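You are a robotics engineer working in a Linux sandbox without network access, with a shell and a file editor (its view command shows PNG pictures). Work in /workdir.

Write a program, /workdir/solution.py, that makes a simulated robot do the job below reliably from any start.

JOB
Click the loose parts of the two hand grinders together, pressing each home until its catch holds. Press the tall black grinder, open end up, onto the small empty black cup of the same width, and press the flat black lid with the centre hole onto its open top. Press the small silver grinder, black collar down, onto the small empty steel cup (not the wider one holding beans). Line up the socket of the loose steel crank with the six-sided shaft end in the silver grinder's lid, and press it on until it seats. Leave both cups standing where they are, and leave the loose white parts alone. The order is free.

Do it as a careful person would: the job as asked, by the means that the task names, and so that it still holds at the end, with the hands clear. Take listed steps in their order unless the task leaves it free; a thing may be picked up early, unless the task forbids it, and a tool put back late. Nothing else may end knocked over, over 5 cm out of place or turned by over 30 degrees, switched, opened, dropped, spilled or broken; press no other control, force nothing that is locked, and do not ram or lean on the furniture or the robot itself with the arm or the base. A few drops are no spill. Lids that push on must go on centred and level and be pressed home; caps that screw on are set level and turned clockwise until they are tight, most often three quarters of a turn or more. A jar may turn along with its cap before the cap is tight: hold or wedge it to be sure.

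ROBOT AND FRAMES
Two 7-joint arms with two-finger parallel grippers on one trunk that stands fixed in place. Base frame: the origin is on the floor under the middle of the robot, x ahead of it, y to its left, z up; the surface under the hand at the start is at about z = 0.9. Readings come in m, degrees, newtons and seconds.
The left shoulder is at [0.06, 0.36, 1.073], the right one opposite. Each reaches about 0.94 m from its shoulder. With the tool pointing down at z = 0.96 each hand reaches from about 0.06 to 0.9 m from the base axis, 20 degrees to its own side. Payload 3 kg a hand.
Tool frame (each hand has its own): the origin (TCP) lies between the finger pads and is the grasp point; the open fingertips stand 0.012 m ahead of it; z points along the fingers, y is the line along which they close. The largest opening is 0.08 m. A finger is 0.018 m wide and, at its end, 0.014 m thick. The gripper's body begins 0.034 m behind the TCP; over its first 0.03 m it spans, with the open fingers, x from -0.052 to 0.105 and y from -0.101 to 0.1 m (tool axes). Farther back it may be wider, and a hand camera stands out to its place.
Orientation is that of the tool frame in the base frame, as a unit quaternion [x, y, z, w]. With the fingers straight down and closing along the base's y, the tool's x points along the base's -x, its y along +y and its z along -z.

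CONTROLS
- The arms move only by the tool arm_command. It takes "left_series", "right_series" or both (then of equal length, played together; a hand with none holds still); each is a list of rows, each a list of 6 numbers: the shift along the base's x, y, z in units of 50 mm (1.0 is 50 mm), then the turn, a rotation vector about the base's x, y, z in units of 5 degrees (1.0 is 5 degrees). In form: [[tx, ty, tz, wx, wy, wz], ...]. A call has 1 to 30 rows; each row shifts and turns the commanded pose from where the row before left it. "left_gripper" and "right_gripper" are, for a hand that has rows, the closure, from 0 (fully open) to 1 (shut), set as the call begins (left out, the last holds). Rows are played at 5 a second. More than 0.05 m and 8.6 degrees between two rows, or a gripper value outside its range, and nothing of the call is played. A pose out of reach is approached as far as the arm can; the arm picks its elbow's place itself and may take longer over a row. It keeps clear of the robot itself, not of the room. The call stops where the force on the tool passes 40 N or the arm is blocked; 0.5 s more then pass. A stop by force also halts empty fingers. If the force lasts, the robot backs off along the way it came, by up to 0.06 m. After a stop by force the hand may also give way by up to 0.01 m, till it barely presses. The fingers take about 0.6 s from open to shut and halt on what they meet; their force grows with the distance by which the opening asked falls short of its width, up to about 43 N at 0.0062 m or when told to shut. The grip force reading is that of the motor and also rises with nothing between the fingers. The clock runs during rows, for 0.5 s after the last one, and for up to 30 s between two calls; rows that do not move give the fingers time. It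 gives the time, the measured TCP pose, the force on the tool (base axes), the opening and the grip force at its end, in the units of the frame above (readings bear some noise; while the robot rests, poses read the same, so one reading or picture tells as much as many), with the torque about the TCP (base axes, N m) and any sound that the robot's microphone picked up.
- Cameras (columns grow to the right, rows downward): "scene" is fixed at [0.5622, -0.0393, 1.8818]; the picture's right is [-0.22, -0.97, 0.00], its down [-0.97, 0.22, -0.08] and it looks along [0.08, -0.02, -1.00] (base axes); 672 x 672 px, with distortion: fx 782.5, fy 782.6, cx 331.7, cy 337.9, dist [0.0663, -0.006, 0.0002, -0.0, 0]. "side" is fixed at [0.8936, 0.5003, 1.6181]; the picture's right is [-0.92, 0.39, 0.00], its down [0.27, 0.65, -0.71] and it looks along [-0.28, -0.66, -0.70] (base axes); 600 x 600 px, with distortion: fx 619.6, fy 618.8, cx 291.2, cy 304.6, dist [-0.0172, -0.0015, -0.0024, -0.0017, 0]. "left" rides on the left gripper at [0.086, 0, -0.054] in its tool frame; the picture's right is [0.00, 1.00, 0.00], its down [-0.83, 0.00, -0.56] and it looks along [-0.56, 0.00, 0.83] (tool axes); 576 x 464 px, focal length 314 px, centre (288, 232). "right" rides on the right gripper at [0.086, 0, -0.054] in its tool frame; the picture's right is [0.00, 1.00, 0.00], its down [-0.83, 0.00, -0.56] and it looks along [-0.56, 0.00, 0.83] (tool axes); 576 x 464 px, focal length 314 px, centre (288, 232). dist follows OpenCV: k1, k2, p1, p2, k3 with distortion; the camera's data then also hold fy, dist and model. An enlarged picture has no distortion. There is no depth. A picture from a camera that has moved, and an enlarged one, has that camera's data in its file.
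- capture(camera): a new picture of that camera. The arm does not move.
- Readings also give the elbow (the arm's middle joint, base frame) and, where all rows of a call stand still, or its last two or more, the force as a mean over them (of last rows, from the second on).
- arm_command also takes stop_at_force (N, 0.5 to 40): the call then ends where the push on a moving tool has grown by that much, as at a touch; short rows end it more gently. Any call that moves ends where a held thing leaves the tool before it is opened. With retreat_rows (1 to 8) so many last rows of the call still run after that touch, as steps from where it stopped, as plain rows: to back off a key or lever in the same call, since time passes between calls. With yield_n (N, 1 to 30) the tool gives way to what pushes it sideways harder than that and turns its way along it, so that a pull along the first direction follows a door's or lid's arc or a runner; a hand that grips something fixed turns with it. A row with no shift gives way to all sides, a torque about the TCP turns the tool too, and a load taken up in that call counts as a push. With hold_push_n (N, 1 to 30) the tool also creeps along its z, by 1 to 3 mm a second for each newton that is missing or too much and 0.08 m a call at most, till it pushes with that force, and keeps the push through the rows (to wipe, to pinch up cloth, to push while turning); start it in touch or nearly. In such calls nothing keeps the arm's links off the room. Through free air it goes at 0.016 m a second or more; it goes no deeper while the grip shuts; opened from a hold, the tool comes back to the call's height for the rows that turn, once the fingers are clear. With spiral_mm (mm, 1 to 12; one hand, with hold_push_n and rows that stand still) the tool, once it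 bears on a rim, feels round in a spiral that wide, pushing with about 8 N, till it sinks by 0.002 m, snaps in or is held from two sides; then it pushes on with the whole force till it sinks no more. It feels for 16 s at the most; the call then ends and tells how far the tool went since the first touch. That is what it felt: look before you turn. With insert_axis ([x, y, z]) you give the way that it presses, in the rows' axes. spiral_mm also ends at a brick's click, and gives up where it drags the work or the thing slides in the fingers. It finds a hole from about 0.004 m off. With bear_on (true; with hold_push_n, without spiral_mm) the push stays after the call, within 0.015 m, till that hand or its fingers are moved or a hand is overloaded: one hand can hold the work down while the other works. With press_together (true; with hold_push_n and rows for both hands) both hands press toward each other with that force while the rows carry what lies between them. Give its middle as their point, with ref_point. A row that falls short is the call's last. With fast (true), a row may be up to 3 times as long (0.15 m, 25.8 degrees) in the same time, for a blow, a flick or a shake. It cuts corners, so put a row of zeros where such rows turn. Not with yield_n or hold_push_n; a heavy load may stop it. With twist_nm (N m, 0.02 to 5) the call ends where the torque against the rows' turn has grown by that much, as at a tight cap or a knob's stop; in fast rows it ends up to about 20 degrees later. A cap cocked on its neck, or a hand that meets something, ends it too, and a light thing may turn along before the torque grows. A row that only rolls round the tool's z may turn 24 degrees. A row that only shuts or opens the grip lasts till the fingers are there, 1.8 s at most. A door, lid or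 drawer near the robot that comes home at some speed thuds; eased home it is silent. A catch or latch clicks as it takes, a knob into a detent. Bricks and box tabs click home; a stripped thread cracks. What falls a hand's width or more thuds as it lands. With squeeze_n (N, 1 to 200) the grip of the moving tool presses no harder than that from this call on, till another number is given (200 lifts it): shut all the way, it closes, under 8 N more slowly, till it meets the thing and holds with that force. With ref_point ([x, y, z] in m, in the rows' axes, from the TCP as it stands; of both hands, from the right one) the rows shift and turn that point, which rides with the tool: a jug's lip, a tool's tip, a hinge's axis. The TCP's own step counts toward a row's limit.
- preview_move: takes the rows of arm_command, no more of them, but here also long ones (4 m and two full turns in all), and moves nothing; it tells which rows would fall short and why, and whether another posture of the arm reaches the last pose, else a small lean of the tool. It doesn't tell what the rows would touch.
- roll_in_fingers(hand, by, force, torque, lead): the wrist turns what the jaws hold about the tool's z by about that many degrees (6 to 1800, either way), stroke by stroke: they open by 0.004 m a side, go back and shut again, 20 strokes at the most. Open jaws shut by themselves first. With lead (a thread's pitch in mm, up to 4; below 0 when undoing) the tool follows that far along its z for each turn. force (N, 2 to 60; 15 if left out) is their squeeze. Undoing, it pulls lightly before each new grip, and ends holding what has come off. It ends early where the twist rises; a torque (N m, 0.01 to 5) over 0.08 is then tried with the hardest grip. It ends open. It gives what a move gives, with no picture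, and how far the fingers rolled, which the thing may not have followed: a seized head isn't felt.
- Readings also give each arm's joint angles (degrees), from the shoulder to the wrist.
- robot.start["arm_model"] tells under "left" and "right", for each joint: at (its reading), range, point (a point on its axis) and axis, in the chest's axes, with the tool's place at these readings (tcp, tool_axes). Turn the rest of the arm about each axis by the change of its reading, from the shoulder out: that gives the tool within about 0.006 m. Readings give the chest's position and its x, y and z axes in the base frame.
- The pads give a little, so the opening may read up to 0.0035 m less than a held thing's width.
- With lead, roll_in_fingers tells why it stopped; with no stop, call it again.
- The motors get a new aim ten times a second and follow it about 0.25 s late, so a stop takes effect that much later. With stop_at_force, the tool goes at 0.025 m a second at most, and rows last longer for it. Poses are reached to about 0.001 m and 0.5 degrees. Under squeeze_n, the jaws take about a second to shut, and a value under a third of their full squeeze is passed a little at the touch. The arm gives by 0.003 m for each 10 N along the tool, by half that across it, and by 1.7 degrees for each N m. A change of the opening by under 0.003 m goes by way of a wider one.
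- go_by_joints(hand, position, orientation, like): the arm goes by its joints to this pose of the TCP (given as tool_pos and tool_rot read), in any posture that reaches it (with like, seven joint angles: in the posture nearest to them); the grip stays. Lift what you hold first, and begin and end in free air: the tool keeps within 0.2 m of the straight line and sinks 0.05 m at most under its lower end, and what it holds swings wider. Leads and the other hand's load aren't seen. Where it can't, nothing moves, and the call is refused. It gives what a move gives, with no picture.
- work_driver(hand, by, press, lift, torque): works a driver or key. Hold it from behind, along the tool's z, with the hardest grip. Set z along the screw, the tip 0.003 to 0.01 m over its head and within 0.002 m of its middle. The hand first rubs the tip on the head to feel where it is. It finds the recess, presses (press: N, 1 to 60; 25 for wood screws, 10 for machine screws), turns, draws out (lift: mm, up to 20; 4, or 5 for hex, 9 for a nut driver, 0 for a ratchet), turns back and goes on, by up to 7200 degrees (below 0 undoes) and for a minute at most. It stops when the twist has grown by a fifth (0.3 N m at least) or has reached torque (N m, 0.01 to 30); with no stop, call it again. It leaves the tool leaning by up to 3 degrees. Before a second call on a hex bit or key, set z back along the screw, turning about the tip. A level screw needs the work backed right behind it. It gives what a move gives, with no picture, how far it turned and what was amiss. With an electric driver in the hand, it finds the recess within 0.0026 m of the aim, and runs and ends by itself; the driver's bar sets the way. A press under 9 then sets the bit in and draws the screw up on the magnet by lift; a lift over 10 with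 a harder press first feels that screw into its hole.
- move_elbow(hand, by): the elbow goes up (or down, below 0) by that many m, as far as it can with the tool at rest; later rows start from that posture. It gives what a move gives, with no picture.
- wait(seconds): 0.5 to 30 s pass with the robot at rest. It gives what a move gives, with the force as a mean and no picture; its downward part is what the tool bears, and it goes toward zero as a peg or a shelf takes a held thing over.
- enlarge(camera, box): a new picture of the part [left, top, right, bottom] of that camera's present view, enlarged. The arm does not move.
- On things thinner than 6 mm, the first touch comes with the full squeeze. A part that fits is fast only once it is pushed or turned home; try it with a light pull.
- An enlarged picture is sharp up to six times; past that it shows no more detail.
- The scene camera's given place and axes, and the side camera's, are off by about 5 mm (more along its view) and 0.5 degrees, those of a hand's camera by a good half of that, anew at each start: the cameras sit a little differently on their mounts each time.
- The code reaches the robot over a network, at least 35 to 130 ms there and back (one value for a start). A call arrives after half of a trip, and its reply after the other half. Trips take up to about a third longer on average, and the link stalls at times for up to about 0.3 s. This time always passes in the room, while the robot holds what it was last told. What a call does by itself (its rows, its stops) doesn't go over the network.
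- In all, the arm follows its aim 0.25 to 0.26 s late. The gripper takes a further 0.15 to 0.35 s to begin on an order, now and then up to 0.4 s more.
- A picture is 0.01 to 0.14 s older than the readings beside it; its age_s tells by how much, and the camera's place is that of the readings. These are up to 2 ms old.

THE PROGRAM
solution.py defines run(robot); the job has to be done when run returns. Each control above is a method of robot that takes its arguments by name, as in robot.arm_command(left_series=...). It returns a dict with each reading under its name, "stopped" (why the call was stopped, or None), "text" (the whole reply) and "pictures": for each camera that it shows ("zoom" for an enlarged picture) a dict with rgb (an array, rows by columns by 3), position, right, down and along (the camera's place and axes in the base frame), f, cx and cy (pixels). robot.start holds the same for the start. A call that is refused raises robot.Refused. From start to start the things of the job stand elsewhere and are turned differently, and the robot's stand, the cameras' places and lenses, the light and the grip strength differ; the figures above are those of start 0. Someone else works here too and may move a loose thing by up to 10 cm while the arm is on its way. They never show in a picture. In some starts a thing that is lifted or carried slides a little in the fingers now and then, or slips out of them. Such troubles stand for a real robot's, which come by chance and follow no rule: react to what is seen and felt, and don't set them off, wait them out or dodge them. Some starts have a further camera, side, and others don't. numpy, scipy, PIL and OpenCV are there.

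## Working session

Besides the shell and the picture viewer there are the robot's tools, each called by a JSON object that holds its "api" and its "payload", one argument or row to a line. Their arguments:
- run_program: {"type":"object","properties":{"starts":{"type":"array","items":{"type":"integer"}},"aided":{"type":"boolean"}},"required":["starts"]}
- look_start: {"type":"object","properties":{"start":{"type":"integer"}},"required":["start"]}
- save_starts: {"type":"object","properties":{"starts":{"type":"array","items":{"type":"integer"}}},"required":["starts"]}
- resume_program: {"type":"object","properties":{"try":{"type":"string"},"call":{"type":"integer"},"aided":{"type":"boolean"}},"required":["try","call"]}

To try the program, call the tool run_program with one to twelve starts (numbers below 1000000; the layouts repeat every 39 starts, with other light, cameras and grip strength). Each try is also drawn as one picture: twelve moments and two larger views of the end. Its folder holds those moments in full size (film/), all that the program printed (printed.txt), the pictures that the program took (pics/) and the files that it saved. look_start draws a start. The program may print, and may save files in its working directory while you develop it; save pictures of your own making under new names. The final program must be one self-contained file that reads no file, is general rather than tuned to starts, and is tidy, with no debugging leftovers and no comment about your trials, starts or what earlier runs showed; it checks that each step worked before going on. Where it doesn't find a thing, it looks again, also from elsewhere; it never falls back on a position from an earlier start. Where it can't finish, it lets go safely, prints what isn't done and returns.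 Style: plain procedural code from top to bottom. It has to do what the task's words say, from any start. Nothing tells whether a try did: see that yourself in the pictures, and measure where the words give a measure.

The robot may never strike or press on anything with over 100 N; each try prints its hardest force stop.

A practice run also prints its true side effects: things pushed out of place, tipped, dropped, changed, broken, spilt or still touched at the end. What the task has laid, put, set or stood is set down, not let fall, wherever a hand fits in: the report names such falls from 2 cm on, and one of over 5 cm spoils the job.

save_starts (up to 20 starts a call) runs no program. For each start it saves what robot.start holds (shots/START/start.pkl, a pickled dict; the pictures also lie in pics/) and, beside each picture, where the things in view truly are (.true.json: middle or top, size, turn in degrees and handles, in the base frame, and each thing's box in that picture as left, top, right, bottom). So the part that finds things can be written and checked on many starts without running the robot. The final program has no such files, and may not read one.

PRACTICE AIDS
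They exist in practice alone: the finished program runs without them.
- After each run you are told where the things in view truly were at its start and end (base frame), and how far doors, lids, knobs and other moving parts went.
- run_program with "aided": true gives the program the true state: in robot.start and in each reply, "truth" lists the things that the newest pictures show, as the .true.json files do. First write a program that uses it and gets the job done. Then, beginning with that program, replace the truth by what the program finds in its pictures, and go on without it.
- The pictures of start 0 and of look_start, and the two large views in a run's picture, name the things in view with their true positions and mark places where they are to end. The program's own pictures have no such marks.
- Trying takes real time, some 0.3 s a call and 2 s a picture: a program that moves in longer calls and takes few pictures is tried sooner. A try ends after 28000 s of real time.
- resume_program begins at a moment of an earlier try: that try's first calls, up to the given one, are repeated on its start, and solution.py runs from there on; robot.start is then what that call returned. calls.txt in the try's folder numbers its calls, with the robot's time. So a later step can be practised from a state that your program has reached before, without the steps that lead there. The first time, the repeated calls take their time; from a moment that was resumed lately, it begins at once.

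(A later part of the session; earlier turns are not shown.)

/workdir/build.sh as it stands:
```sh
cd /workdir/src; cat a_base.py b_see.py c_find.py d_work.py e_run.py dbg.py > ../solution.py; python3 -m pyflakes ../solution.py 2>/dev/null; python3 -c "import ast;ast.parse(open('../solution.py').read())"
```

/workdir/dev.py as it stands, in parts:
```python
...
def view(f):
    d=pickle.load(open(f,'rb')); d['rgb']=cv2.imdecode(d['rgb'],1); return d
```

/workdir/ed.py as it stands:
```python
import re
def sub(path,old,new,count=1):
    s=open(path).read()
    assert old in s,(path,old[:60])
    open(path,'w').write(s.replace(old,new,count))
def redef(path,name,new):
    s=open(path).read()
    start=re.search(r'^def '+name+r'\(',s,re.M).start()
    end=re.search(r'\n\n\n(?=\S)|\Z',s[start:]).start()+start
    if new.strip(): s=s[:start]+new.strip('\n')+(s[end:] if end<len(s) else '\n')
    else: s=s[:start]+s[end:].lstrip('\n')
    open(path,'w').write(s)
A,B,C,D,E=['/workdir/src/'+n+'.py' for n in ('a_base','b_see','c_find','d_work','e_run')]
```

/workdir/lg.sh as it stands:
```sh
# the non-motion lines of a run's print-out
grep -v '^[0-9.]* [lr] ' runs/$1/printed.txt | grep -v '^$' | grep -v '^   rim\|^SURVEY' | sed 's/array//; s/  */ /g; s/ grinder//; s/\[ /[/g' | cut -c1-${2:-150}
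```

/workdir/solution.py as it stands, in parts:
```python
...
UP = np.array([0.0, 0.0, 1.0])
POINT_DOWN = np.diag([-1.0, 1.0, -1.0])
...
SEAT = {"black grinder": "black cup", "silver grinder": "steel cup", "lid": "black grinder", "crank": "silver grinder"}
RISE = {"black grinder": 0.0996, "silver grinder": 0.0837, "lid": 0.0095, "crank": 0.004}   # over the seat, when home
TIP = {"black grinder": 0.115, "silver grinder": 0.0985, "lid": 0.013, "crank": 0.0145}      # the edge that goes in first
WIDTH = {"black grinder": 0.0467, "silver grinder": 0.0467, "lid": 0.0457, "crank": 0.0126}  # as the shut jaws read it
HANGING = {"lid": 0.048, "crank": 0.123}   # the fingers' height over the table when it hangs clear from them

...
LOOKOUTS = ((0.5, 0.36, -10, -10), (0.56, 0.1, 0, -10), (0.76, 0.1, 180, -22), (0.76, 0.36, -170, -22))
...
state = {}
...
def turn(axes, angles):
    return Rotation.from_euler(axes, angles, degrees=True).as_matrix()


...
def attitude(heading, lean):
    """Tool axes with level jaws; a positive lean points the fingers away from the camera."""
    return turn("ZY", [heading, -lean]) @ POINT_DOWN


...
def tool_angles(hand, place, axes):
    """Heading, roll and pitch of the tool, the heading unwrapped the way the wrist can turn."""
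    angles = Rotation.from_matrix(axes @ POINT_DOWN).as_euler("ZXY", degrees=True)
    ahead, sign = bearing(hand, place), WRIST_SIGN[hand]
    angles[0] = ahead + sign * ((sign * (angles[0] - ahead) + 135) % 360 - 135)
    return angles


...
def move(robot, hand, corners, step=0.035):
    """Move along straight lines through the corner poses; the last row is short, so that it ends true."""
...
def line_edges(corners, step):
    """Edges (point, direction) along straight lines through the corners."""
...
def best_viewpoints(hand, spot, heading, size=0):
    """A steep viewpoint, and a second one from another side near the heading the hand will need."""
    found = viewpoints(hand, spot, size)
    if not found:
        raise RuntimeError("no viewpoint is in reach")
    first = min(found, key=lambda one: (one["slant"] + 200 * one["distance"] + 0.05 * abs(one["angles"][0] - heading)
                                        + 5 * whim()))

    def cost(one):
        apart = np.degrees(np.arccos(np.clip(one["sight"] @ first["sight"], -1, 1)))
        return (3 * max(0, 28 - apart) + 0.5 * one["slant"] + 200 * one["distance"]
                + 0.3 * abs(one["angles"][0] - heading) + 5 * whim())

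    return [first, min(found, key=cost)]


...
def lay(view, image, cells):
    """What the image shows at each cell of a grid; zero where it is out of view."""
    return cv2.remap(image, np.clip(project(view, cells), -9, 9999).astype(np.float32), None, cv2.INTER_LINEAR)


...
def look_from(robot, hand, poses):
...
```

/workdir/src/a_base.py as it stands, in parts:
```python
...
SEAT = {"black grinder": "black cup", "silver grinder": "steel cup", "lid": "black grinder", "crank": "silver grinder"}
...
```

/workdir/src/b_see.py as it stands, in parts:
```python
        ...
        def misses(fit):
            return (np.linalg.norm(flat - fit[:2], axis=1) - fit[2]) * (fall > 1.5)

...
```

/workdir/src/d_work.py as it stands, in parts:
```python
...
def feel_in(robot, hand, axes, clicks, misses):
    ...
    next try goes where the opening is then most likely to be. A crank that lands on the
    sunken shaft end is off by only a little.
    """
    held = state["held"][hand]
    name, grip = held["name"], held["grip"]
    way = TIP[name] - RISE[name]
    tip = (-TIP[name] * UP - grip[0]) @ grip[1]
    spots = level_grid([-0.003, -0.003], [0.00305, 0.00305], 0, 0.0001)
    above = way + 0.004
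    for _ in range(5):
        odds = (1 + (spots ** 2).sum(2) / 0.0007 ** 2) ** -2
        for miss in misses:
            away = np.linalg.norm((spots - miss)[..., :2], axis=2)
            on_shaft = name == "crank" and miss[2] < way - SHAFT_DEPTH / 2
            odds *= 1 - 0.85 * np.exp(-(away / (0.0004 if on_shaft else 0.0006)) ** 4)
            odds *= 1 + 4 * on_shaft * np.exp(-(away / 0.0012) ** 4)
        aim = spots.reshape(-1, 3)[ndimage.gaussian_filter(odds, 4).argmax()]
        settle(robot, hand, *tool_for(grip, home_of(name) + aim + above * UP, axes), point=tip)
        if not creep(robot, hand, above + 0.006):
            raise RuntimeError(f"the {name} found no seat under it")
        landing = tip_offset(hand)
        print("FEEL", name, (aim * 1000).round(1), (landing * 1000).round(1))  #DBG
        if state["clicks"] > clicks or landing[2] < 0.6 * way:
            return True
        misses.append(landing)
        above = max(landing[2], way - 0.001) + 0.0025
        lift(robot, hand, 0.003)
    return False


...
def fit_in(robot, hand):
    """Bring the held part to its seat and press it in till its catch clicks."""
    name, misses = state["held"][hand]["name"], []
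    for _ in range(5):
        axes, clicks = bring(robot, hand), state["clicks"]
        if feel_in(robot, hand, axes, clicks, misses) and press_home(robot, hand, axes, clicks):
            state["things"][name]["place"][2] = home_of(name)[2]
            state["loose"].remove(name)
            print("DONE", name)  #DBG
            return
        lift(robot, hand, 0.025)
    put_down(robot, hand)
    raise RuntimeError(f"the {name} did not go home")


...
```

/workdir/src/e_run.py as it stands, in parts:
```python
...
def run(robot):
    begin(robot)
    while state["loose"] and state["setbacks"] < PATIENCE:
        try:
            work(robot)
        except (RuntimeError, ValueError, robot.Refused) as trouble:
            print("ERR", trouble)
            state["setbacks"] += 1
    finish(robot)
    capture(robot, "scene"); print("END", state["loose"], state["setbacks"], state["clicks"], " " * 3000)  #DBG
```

```bash
cd /workdir; sh lg.sh 043_start89 130 | grep -n "" | sed -n '/PLAN lid/,$p' | grep -v "found\| top \| cal " | head -70; grep -n "heard" runs/043_start89/printed.txt | cut -c1-40,170-330
```

```text
50:PLAN lid left -30 29 30 None
53: again lid 67 [-0.1 0.06 0. ] 0.0 0.7 0.66
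54: grip lid 68 tip [-0.3 -0.06 0.27] turn [0. -0.1 -0.1] 0.71 0.49 []
55:ERR the lid slipped out of the fingers
59: lying crank 79 [616.13 -159.79 915.63] (np.float64(23.7), [-0.2, 0.0, 1.0]) 0.66 [0.64 0.64 0.34 0.3 0.28 0.28 0.27]
60:PLAN lid left -30 30 33 None
63: again lid 85 [0.36 0.2 0. ] 0.0 0.7 0.43
64: grip lid 86 tip [-0.36 -0.1 0.45] turn [-0. -0.1 0.1] 0.72 0.48 []
65: grip lid 87 tip [0.6 -0.01 -0.61] turn [-0. -2.2 -0. ] 0.75 0.49 []
66:SLID
67: again black 88 [0.43 0.37 0. ] 0.0 0.41 0.26
68:FEEL lid [-0. -0. 0.] [-0.4 -0.4 5.5]
69:FEEL lid [0.2 0.1 0. ] [-0.1 -0.1 5.3]
70:FEEL lid [0.4 0.2 0. ] [0.3 0. 2.8]
71:FEEL lid [-0.2 0.6 0. ] [0.1 0.5 2.6]
72:FEEL lid [0.4 -0.7 0. ] [0.4 -0.7 6.1]
73: grip lid 89 tip [0.64 0.01 -2.14] turn [-0. -2.4 -0. ] 0.75 0.17 []
74:SLID
75: again black 90 [0.08 0.43 0. ] 0.0 0.41 0.19
76:FEEL lid [-0.7 0.5 0. ] [-0.6 -0.2 3.7]
77:FEEL lid [-0.6 0.7 0. ] [-1.5 -0.1 3.8]
78:FEEL lid [-0.6 0.7 0. ] [-0.5 1. 3.5]
79:FEEL lid [0.9 0.2 0. ] [0.9 -0.1 4.2]
80:FEEL lid [0.7 0.9 0. ] [0.7 0.7 3.7]
81:ERR the lid slipped out of the fingers
85: lying crank 101 [616.19 -160.03 915.37] (np.float64(23.8), [-0.2, 0.0, 1.0]) 0.66 [0.65 0.65 0.63 0.29 0.28 0.27 0.27]
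86:PLAN lid left -30 39 41 None
89: lying lid 107 [794.27 157.59 900.51] (np.float64(-89.6), [0.0, 0.0, -1.0]) 0.67 [0.64 0.64 0.64]
90: again lid 109 [-0.13 0.06 0. ] 0.2 0.7 0.66
95: lying crank 120 [616.11 -160.16 915.14] (np.float64(24.0), [-0.2, 0.0, 1.0]) 0.63 [0.62 0.62 0.61 0.28 0.27 0.26 0.25]
96:PLAN lid left -30 29 32 None
99: again lid 126 [-0.04 -0.04 0. ] 0.0 0.71 0.7
100: grip lid 127 tip [-0.21 -0.09 0.33] turn [-0. -0.4 -0. ] 0.73 0.51 []
101: grip lid 128 tip [0.15 -0.01 -0.1 ] turn [-0. -0.4 0. ] 0.71 0.71 []
102: again black 129 [0.38 -0.17 0. ] 0.0 0.43 0.31
103:FEEL lid [-0. -0. 0.] [-0.7 0.3 3.9]
104:FEEL lid [0.1 -0. 0. ] [0.4 -0.1 -0.1]
105:PRESS 8 [866.3 105.6 1067.2] 0
106:LEFT lid [0.7 -0. 0. ]
107:PRESS 12 [869. 104.6 1075.3] 1
108:HOME lid [1.5 -0.2 -0.8] True
109:DONE lid
110:PLAN crank right 0 2 2 None
112: shaft 17.2 0.74 []
113: lying crank 132 [616.24 -159.86 915.14] (np.float64(23.6), [-0.2, 0.0, 1.0]) 0.59 [0.59 0.58 0.58]
114: again crank 134 [-0.1 -0. 0. ] 0.1 0.64 0.58
115: grip crank 135 tip [-0.08 0.09 -0.02] turn [0. 0.1 -0.1] 0.73 0.65 []
116:ERR the crank slipped out of the fingers
119: lying crank 146 [614.69 -163.19 915.5 ] (np.float64(23.8), [-0.2, 0.0, 1.0]) 0.75 [0.74 0.73 0.72 0.33 0.23 0.23 0.23]
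120:PLAN crank right -5 7 7 None
122: shaft 18.2 0.8 []
123: lying crank 150 [614.64 -163.08 915.24] (np.float64(23.9), [-0.2, 0.0, 1.0]) 0.66 [0.66 0.65 0.65]
124: again crank 152 [0.03 0.08 0. ] 0.1 0.58 0.57
125: grip crank 153 tip [0.05 0.09 -0.07] turn [0. 0.1 -0.1] 0.7 0.64 []
126: grip crank 154 tip [-1.62 0.01 -0.23] turn [0. 5.2 -0. ] 0.66 0.19 []
127:SLID
128: grip crank 155 tip [-0.03 0. 0.07] turn [0.1 -0.3 -0. ] 0.66 0.65 []
129: again silver 156 [-0.09 0.08 0. ] 0.0 0.74 0.67
130:FEEL crank [-0. -0. 0.] [-0.2 -0.3 1.5]
131:PRESS 8 [615.1 -284.3 1048.4] 0
132:LEFT crank [-0.2 -0.4 1.5]
133:PRESS 12 [614.5 -283.8 1052.7] 1
134:HOME crank [-0.4 0.3 1.1] True
135:DONE crank
136:END set() 5 4 
148:366.4 r 0.6147 -0.2835 1.0084 [-0.2 sh_n': 3, 'insert_axis': [0, 0, -1]}  ['heard: snap']
209:458.4 l 0.8658 0.1054 1.0306 [-24.4 orce': 12} stopped in row 6 (left hand): the force on the tool changed by as much as was asked; the commanded pose now lies on the row's line, as far along as th
241:504.5 l 0.766 0.1886 1.1201 [-130.1 ped in row 16 (left hand): the held thing left the tool; the commanded pose is now the measured one ['heard: thud']
370:734.2 l 0.8501 0.1126 1.1031 [-203.5n row 6 (left hand): the held thing left the tool; the commanded pose is now the measured one ['heard: thud']
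499:1060.7 l 0.869 0.1046 1.0753 [-204. orce': 12} stopped in row 10 (left hand): the force on the tool changed by as much as was asked; the commanded pose now lies on the row's line, as far along as t
595:1269.0 r 0.6145 -0.2838 1.0527 [18.1rce': 12} stopped in row 7 (right hand): the force on the tool changed by as much as was asked; the commanded pose now lies on the row's line, as far along as th
```

View /workdir/runs/043_start89/film.png

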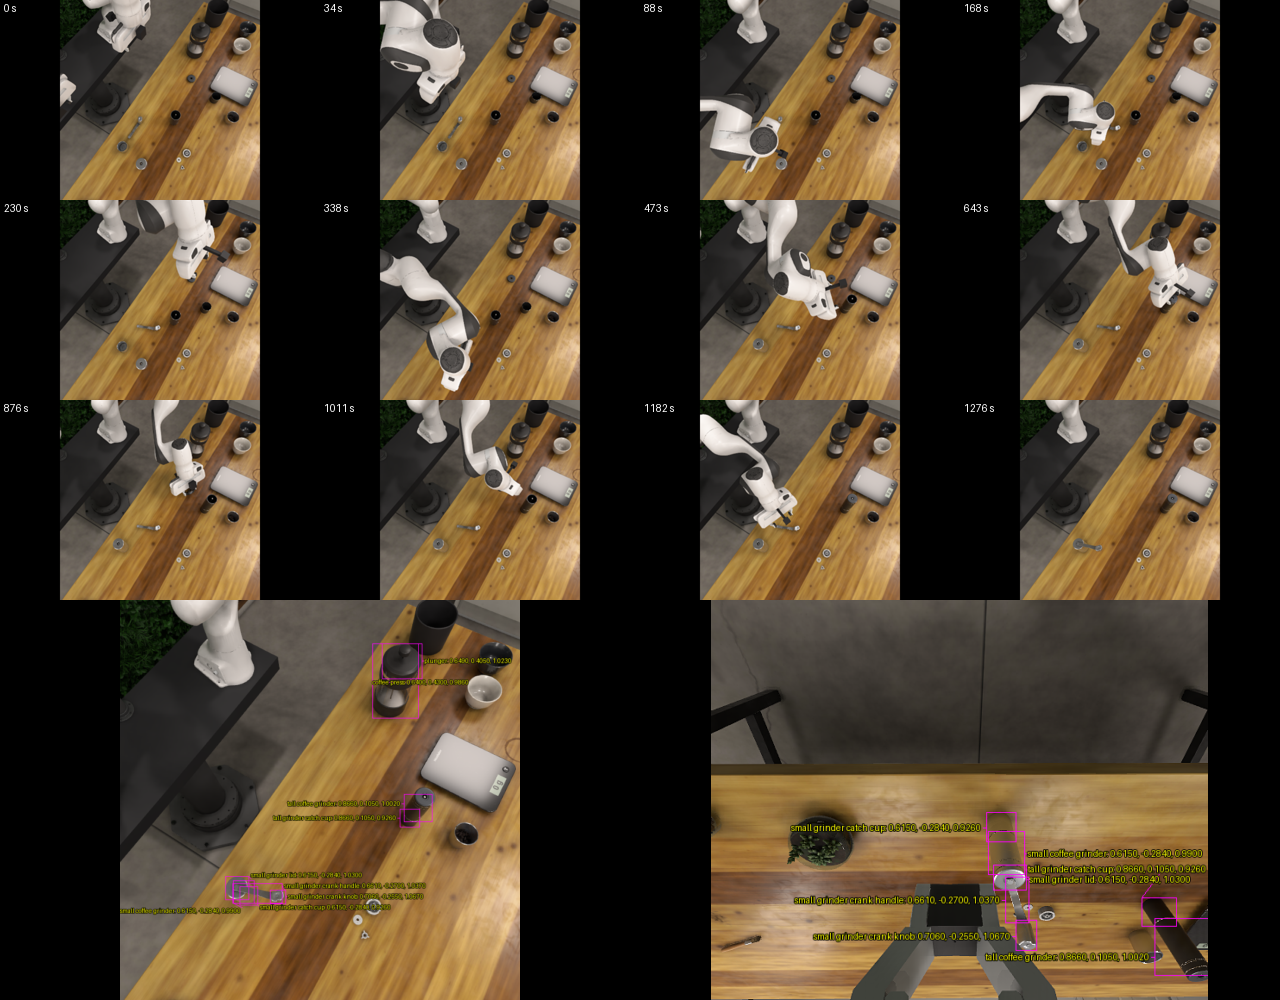

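```bash
cd /workdir; python3 - <<'E'
import re,glob,numpy as np
cnt={}
for r in sorted(glob.glob('/workdir/runs/0[34]*')):
    if r.split('/')[-1][:3] not in('035','037','039','043'): continue
    seq={}
    for l in open(r+'/printed.txt'):
        m=re.match(r'FEEL (lid|crank|black|silver).*\] \[(.*)\]',l)
        if m: seq.setdefault(m.group(1),[]).append(m.group(2).split()[-1])
        m=re.match(r'   grip (lid|crank|black|silver)',l)
        if m and m.group(1) in seq: seq[m.group(1)].append('|')
        m=re.match(r'LEFT (lid|crank|black|silver).*\[(.*)\]',l)
        if m: seq[m.group(1)].append('>'+m.group(2).split()[-1])
    for k,v in seq.items():
        n=sum(x[0] not in'|>' for x in v); cnt.setdefault(k,[]).append(n)
        if n>5: print(r.split('/')[-1],k,' '.join(v))
for k,v in cnt.items(): print(k,np.bincount(v))
E
```

```text
037_start43 lid 2.4 4.4 2.9 5.2 3.6 | | 3.3 3.7 3.3 3.7 3.4 | 3.6 3.9 3.5 3.4 4. | 3.6 3.3 3.7 3.5 -0.1 >-1.2
037_start44 crank 8.7 8.7 8.8 8.9 10.7 | | 9.1 11.1 11. 10.8 11. | 10.8 8.8 10.7 8.9 10.9 | 8.7 10.9 10.8 9.1 11.3 | | 11.1 11.1 11.3 11.3 11.1 | | | 10.9 2.8 >2.9
039_start55 crank 11.1 11.4 11.2 11.1 11.3 | 11.2 11.1 11.1 11.2 11.1 | 11. 11.3 11.4 11.2 11. | 11.8 11.4 11.7 11.3 11.4 | 11.6 11.4 9.9 11.9 11.7 | | | | | 3.2 >3.2
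039_start56 crank 5.5 >5.5 | 9.3 9.3 11.3 5.4 >5.4 | 9.5 9.6 5.6 >5.6 | 11.2 5.4 >5.4 | 9.3 5.3 >5.3 | | | 9.6 9.3 9.4 11.3 3.5 >3.4
039_start57 black 15.3 14.9 15. 15. 15. | 0.9 >-0.3
039_start57 crank 11.7 11.7 11.5 11.8 11.7 | 11.6 11.9 11.8 11.6 2.5 >2.5
039_start82 lid 3.1 2.9 6.8 6.9 7. | | 3.7 3.5 3.9 3.7 4. | 3.4 3.7 3.4 3.8 -0.2 >-1.1
039_start82 silver 15.4 15.4 15.5 15.1 15.4 | -0.3 >-0.3
043_start87 silver 15.4 15.5 15.5 15.2 15.3 | -0.1 >0.
043_start89 lid 5.5 5.3 2.8 2.6 6.1 | 3.7 3.8 3.5 4.2 3.7 | | 3.9 -0.1 >0.
black [ 0 17 10  5  5  3  1]
lid [ 0 29  5  2  2  0  0  0  0  0  0  0  1  0  0  1  0  0  0  0  1]
silver [ 0 20 10  4  4  0  2]
crank [ 0 16 10  8  1  1  0  0  0  0  1  0  0  0  0  0  0  1  0  0  0  0  0  0
  0  0  1  1]
```

```bash
cd /workdir; sh lg.sh 039_start55 130 | sed -n '/PLAN crank/,$p' | grep -v "found\| cal " | awk '/^FEEL/{sub(/FEEL crank/,""); printf "%s;", $0; next}{print}' | cut -c1-330 | head -50;  sh lg.sh 037_start44 130 | sed -n '/PLAN crank/,$p' | grep -v "found\| cal " | awk '/^FEEL/{sub(/FEEL crank/,""); printf "%s;", $0; next}{print}' | cut -c1-330 | head -50
```

```text
PLAN crank right -5 63 63 None
 top silver [667.34 -212.91 1035.66 23.19] 0.075
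 shaft -30.6 0.76 []
 lying crank 68 [610.23 -178.23 915.64] (np.float64(90.1), [-0.2, 0.0, 1.0]) 0.71 [0.68 0.67 0.67]
 again crank 70 [-0.16 -0.42 0. ] 0.0 0.64 0.45
 grip crank 71 tip [0.03 0.29 -0.48] turn [0.1 -0.1 -0.1] 0.51 0.2 []
 grip crank 72 tip [-2.93 -0.09 0.41] turn [0.1 7.8 -0.1] 0.42 0.32 []
SLID
 grip crank 73 tip [-0.39 0.03 0.2 ] turn [0.1 0.4 0.2] 0.43 0.39 []
 again silver 74 [0.2 -0.1 0. ] 0.0 0.65 0.47
 [-0. -0. 0.] [0.7 -0.3 11.1]; [-0.1 0.1 0. ] [0.4 0.3 11.4]; [-0.3 -0.1 0. ] [0.2 -0.2 11.2]; [-0.4 0.1 0. ] [-0.8 -0.2 11.1]; [-0.3 0.4 0. ] [-0.8 -0.4 11.3]; grip crank 75 tip [0.25 0.13 0.19] turn [0.2 -1.1 0. ] 0.43 0.38 []
 again silver 76 [0.04 -0.11 0. ] 0.0 0.66 0.59
 [-0.3 0.5 0. ] [0.2 0.4 11.2]; [-0.5 0.5 0. ] [-0.1 -0. 11.1]; [-0.5 0.7 0. ] [-1.1 0.8 11.1]; [-0.3 0.8 0. ] [-0. 0.9 11.2]; [-0. -1. 0.] [0.4 -1.2 11.1]; grip crank 77 tip [-0.09 0.02 0.45] turn [0. -0.9 0. ] 0.43 0.39 []
 again silver 78 [0.06 -0.36 0. ] 0.0 0.63 0.32
 [-0.3 -0.9 0. ] [0.1 -0.6 11. ]; [1.1 0.5 0. ] [1.6 0.4 11.3]; [-0.6 0.5 0. ] [-0.4 0.5 11.4]; [0.8 1. 0. ] [1.3 0.6 11.2]; [-0.6 -1.2 0. ] [-0.2 -0.8 11. ]; grip crank 79 tip [0.09 0.14 0.3 ] turn [0.1 -0.7 0.1] 0.45 0.35 []
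SLID
 again silver 80 [0.04 -0.62 0. ] 0.0 0.62 0.19
 [0.6 1.2 0. ] [0. 1. 11.8]; [1.3 -0.7 0. ] [0.8 -0.6 11.4]; [0.8 1.3 0. ] [0.4 1.2 11.7]; [-0.9 -1.3 0. ] [-0.4 -1.4 11.3]; [-1.5 -0.1 0. ] [-1.5 -0.2 11.4]; grip crank 81 tip [0.41 0. -0.16] turn [0.1 -0.2 0. ] 0.47 0.45 []
 again silver 82 [0.61 -0.2 0. ] 0.0 0.68 0.2
 [-0.7 1.5 0. ] [-1.3 1.2 11.6]; [1.5 -0.7 0. ] [1.8 -0.4 11.4]; [-1.3 -1.2 0. ] [-1.2 -1.6 9.9]; [-0.4 1.7 0. ] [-0.6 1.7 11.9]; [1.2 -1.3 0. ] [1.4 -1.1 11.7]; grip crank 83 tip [1.95 -0.01 -0.11] turn [0.2 -4.2 -0.1] 0.58 0.43 []
SLID
 grip crank 84 tip [-1.18 -0.05 -0.37] turn [0.1 3.7 -0. ] 0.69 0.28 []
SLID
 grip crank 85 tip [-0.03 0.02 -0.02] turn [0.1 0.3 0. ] 0.7 0.7 []
ERR the crank did not go home
 lying crank 96 [680.65 -108.36 915.53] (np.float64(36.4), [-0.2, 0.0, 1.0]) 0.68 [0.67 0.66 0.66 0.36 0.29 0.26 0.26]
PLAN crank right 0 4 4 None
 top silver [667.96 -213.23 1035.43 23.26] 0.16
 shaft -30.0 0.74 []
 lying crank 100 [680.58 -108.53 915.42] (np.float64(36.4), [-0.2, 0.0, 1.0]) 0.68 [0.68 0.67 0.67]
 again crank 102 [-0.36 -0.03 0. ] 0.0 0.65 0.45
 grip crank 103 tip [-0.11 0.12 -0.71] turn [-0. 0.3 0. ] 0.71 0.27 []
 grip crank 104 tip [0.42 0.06 -0.47] turn [0.1 0.7 0. ] 0.6 0.6 []
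 again silver 105 [-0.05 -0.06 0. ] 0.0 0.67 0.64
 [-0. -0. 0.] [-0.2 0.1 3.2];PRESS 8 [669.3 -212.3 1048.4] 0
LEFT crank [-0. 0.1 3.2]
PRESS 12 [668. -213.1 1052.6] 1
HOME crank [0. 0.1 1.1] True
DONE crank
END set() 2 4 
PLAN crank right 15 8 8 None
 top silver [810.62 -278.27 1035.99 23.21] 0.077
 shaft -29.5 0.82 []
 lying crank 54 [610.08 -128.23 915.39] (np.float64(90.3), [-0.2, 0.0, 1.0]) 0.7 [0.7 0.69 0.69]
 again crank 56 [0.03 0.01 0. ] 0.0 0.71 0.7
 grip crank 57 tip [-0.04 0.05 -0.59] turn [-0. 0.1 -0.1] 0.68 0.27 []
 grip crank 58 tip [-1.12 0.04 -0.17] turn [0.1 2.3 -0.1] 0.68 0.25 []
SLID
 again silver 59 [-0.32 -0.18 0. ] 0.0 0.54 0.42
 [-0. -0. 0.] [-0.6 0. 8.7]; [0.2 -0. 0. ] [0.6 0.3 8.7]; [0.1 -0.2 0. ] [0.7 -0.1 8.8]; [-0.1 -0.2 0. ] [-0.1 -0.3 8.9]; [-0.1 0.6 0. ] [-0.5 1.2 10.7]; grip crank 60 tip [-0.32 0.01 0.09] turn [0. 0.3 -0. ] 0.69 0.68 []
 again silver 61 [-1.28 -0.62 0. ] 0.0 0.48 0.16
 top silver [810.46 -278.42 1035.62 23.25] 0.242
 shaft -29.0 0.63 []
 grip crank 64 tip [-0.18 0.01 0.09] turn [0.1 0. -0. ] 0.69 0.67 []
 [-0.1 0.5 0. ] [0. 0.7 9.1]; [0.1 -0.7 0. ] [-0.6 -1.7 11.1]; [0.1 -0.7 0. ] [-0.7 -0.7 11. ]; [0.3 -0.7 0. ] [1. -0.8 10.8]; [0.2 -0.7 0. ] [0.7 -0.8 11. ]; grip crank 65 tip [-0.49 0.01 0.16] turn [0.1 0.8 0. ] 0.7 0.66 []
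 again silver 66 [-0.51 -0.24 0. ] 0.0 0.5 0.31
 [-0.1 -0.1 0. ] [-0.6 -0.2 10.8]; [0.1 -0.7 0. ] [0.3 -0.4 8.8]; [-1. 0.5 0. ] [-0.9 0.9 10.7]; [0.7 1. 0. ] [0.4 1.1 8.9]; [-0. -1.2 0. ] [-0.3 -0.8 10.9]; grip crank 67 tip [-0.51 0.01 0.16] turn [0.1 0.9 0. ] 0.7 0.64 []
 again silver 68 [-0.43 -0.36 0. ] 0.0 0.53 0.3
 [1.3 0.4 0. ] [1. 0.5 8.7]; [-1.4 -0. 0. ] [-1. 0.7 10.9]; [-1.5 -0.3 0. ] [-1.9 -0.2 10.8]; [-0.1 0.4 0. ] [-0.4 0.7 9.1]; [0.2 -1.4 0. ] [0.8 -1.9 11.3]; grip crank 69 tip [-0.44 -0.01 0.11] turn [0. 1.2 0. ] 0.7 0.62 []
 again silver 70 [-1.27 -0.47 0. ] 0.0 0.48 0.17
 top silver [810.26 -278.32 1035.79 23.23] 0.102
 shaft 29.8 0.79 []
 grip crank 73 tip [-0.54 0.01 0.17] turn [0. 1.3 -0. ] 0.68 0.6 []
SLID
 [1.6 -0.1 0. ] [2.3 -0.1 11.1]; [0.1 -1.3 0. ] [0. -1.9 11.1]; [1.4 -0.1 0. ] [2.1 -0.3 11.3]; [-1.3 -0.8 0. ] [-1.7 -0.1 11.3]; [1.3 1.1 0. ] [1.4 1. 11.1]; grip crank 74 tip [-0.3 -0.03 0.1 ] turn [0. 0.1 0.1] 0.7 0.67 []
ERR the crank did not go home
 lying crank 85 [631.24 -229.6 915.51] (np.float64(12.2), [-0.2, 0.0, 1.0]) 0.7 [0.7 0.69 0.69 0.33 0.26 0.26 0.25]
PLAN crank right 15 8 8 None
 top silver [809.88 -278.46 1036.06 23.19] 0.13
 shaft 30.4 0.61 []
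 lying crank 89 [631.5 -229.48 915.51] (np.float64(12.4), [-0.2, 0.0, 1.0]) 0.62 [0.62 0.61 0.61]
 again crank 91 [-0.38 0.08 0. ] 0.2 0.69 0.51
 grip crank 92 tip [-0.3 0. -0.41] turn [0. -0. -0.1] 0.75 0.29 []
 grip crank 93 tip [0.37 0. -0.16] turn [-0. -0.1 -0.1] 0.7 0.69 []
 again silver 94 [-0.21 -0.26 0. ] 0.0 0.52 0.42
 [-0. -0. 0.] [-0.2 0.5 10.9]; [0.1 -0.2 0. ] [0.2 -0.5 2.8];PRESS 8 [814.8 -276.5 1050.4] 0
LEFT crank [0.9 -0.4 2.9]
PRESS 12 [813.1 -277.6 1053.3] 1
HOME crank [0.9 -0.5 0.3] True
DONE crank
END set() 1 4 
```

```bash
cd /workdir; python3 - <<'E'
from ed import *
sub(D,'''    above = way + 0.004
    for _ in range(5):
''','''    above = way + 0.004
    for attempt in range(5):
''')
sub(D,'''        misses.append(landing)
''','''        if attempt and landing[2] > way + 0.0016:   # too high for the rim, so it has slid in the fingers
            return False
        misses.append(landing)
''')
sub(D,'''            print("DONE", name)  #DBG
''','''            print(f"the {name} has clicked onto the {SEAT[name]}")
            print("DONE", name)  #DBG
''')
sub(E,'''        except (RuntimeError, ValueError, robot.Refused) as trouble:
            print("ERR", trouble)
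''','''        except (RuntimeError, ValueError, KeyError, robot.Refused) as trouble:
            print("setback:", trouble)
            print("ERR", repr(trouble) if isinstance(trouble, KeyError) else trouble)  #DBG
''')
E
cat > final.sh <<'E'
cat src/a_base.py src/b_see.py src/c_find.py src/d_work.py src/e_run.py | grep -v '#DBG$' > solution.py
E
sh final.sh; awk 'length>120{print FILENAME": "FNR": "length": "$0}' solution.py; python3 -m pyflakes solution.py 2>&1 | head; python3 - <<'E'
import re
s=open('/workdir/solution.py').read()
for n in re.findall(r'^([A-Z_]+) =',s,re.M)+re.findall(r'^def (\w+)',s,re.M):
    if len(re.findall(r'\b'+n+r'\b',s))<2: print('unused',n)
print(s.count('\n'))
E
```

```text
solution.py: 53: 122: TIP = {"black grinder": 0.115, "silver grinder": 0.0985, "lid": 0.013, "crank": 0.0145}      # the edge that goes in first
solution.py: 414: 127:             move(robot, hand, [(place + 0.005 * UP, turn("ZXY", tool_angles(hand, place, axes) * [1, 0.5, 0.5]) @ POINT_DOWN)])
solution.py: 577: 126:     knob += [line_edges([[x, near[0, 1], end] for x in (0.004 - length, length - 0.004)], 0.003) for end in (-height, height)]
solution.py: 711: 123:                               "slant": np.degrees(np.arccos(min(1, -along[2]))), "angles": tool_angles(hand, place, axes)})
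solution.py: 871: 121:     """Add to a view where the fingers leave it free, where it shows bare wood, and its brightness against the wood's."""
solution.py: 890: 124:     bare, free = np.sum([lay(view, np.dstack([view["bare"], view["free"]]), cells) for view in views], 0).transpose(2, 0, 1)
solution.py: 1082: 122:         views += look_from(robot, hand, [(np.array([x, side * y, state["table"] + 0.345]), attitude(side * heading, lean))
python3.13: No module named pyflakes
unused run
1729
```

```bash
cd /workdir; python3 - <<'E'
from ed import *
sub(A,'''RISE = {"black grinder": 0.0996, "silver grinder": 0.0837, "lid": 0.0095, "crank": 0.004}   # over the seat, when home
TIP = {"black grinder": 0.115, "silver grinder": 0.0985, "lid": 0.013, "crank": 0.0145}      # the edge that goes in first
WIDTH = {"black grinder": 0.0467, "silver grinder": 0.0467, "lid": 0.0457, "crank": 0.0126}  # as the shut jaws read it
''','''RISE = {"black grinder": 0.0996, "silver grinder": 0.0837, "lid": 0.0095, "crank": 0.004}    # over the seat, at home
TIP = {"black grinder": 0.115, "silver grinder": 0.0985, "lid": 0.013, "crank": 0.0145}      # depth of the leading edge
WIDTH = {"black grinder": 0.0467, "silver grinder": 0.0467, "lid": 0.0457, "crank": 0.0126}  # as the shut jaws read it
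''')
sub(A,'''            move(robot, hand, [(place + 0.005 * UP, turn("ZXY", tool_angles(hand, place, axes) * [1, 0.5, 0.5]) @ POINT_DOWN)])
''','''            eased = turn("ZXY", tool_angles(hand, place, axes) * [1, 0.5, 0.5]) @ POINT_DOWN
            move(robot, hand, [(place + 0.005 * UP, eased)])
''')
sub(B,'''    knob += [line_edges([[x, near[0, 1], end] for x in (0.004 - length, length - 0.004)], 0.003) for end in (-height, height)]
''','''    knob += [line_edges([[x, near[0, 1], end] for x in (0.004 - length, length - 0.004)], 0.003)
             for end in (-height, height)]
''')
sub(B,'''                              "slant": np.degrees(np.arccos(min(1, -along[2]))), "angles": tool_angles(hand, place, axes)})
''','''                              "slant": np.degrees(np.arccos(min(1, -along[2]))),
                              "heading": tool_angles(hand, place, axes)[0]})
''')
s=open(B).read().replace('one["angles"][0]','one["heading"]'); open(B,'w').write(s)
sub(C,'''"""Add to a view where the fingers leave it free, where it shows bare wood, and its brightness against the wood's."""''','''"""Add to a view where the fingers leave it free, where it shows bare wood, and its shade against the wood."""''')
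sub(C,'''    bare, free = np.sum([lay(view, np.dstack([view["bare"], view["free"]]), cells) for view in views], 0).transpose(2, 0, 1)
''','''    bare, free = (sum(lay(view, view[mask], cells) for view in views) for mask in ("bare", "free"))
''')
sub(C,'''        views += look_from(robot, hand, [(np.array([x, side * y, state["table"] + 0.345]), attitude(side * heading, lean))
                                         for x, y, heading, lean in LOOKOUTS])
''','''        poses = [(np.array([x, side * y, state["table"] + 0.345]), attitude(side * heading, lean))
                 for x, y, heading, lean in LOOKOUTS]
        views += look_from(robot, hand, poses)
''')
E
grep -n '"angles"' src/[a-e]_*.py; sh final.sh; awk 'length>120{print FNR": "length}' solution.py; sh build.sh; python3 -c "import solution"
```

```text
(no output)
```

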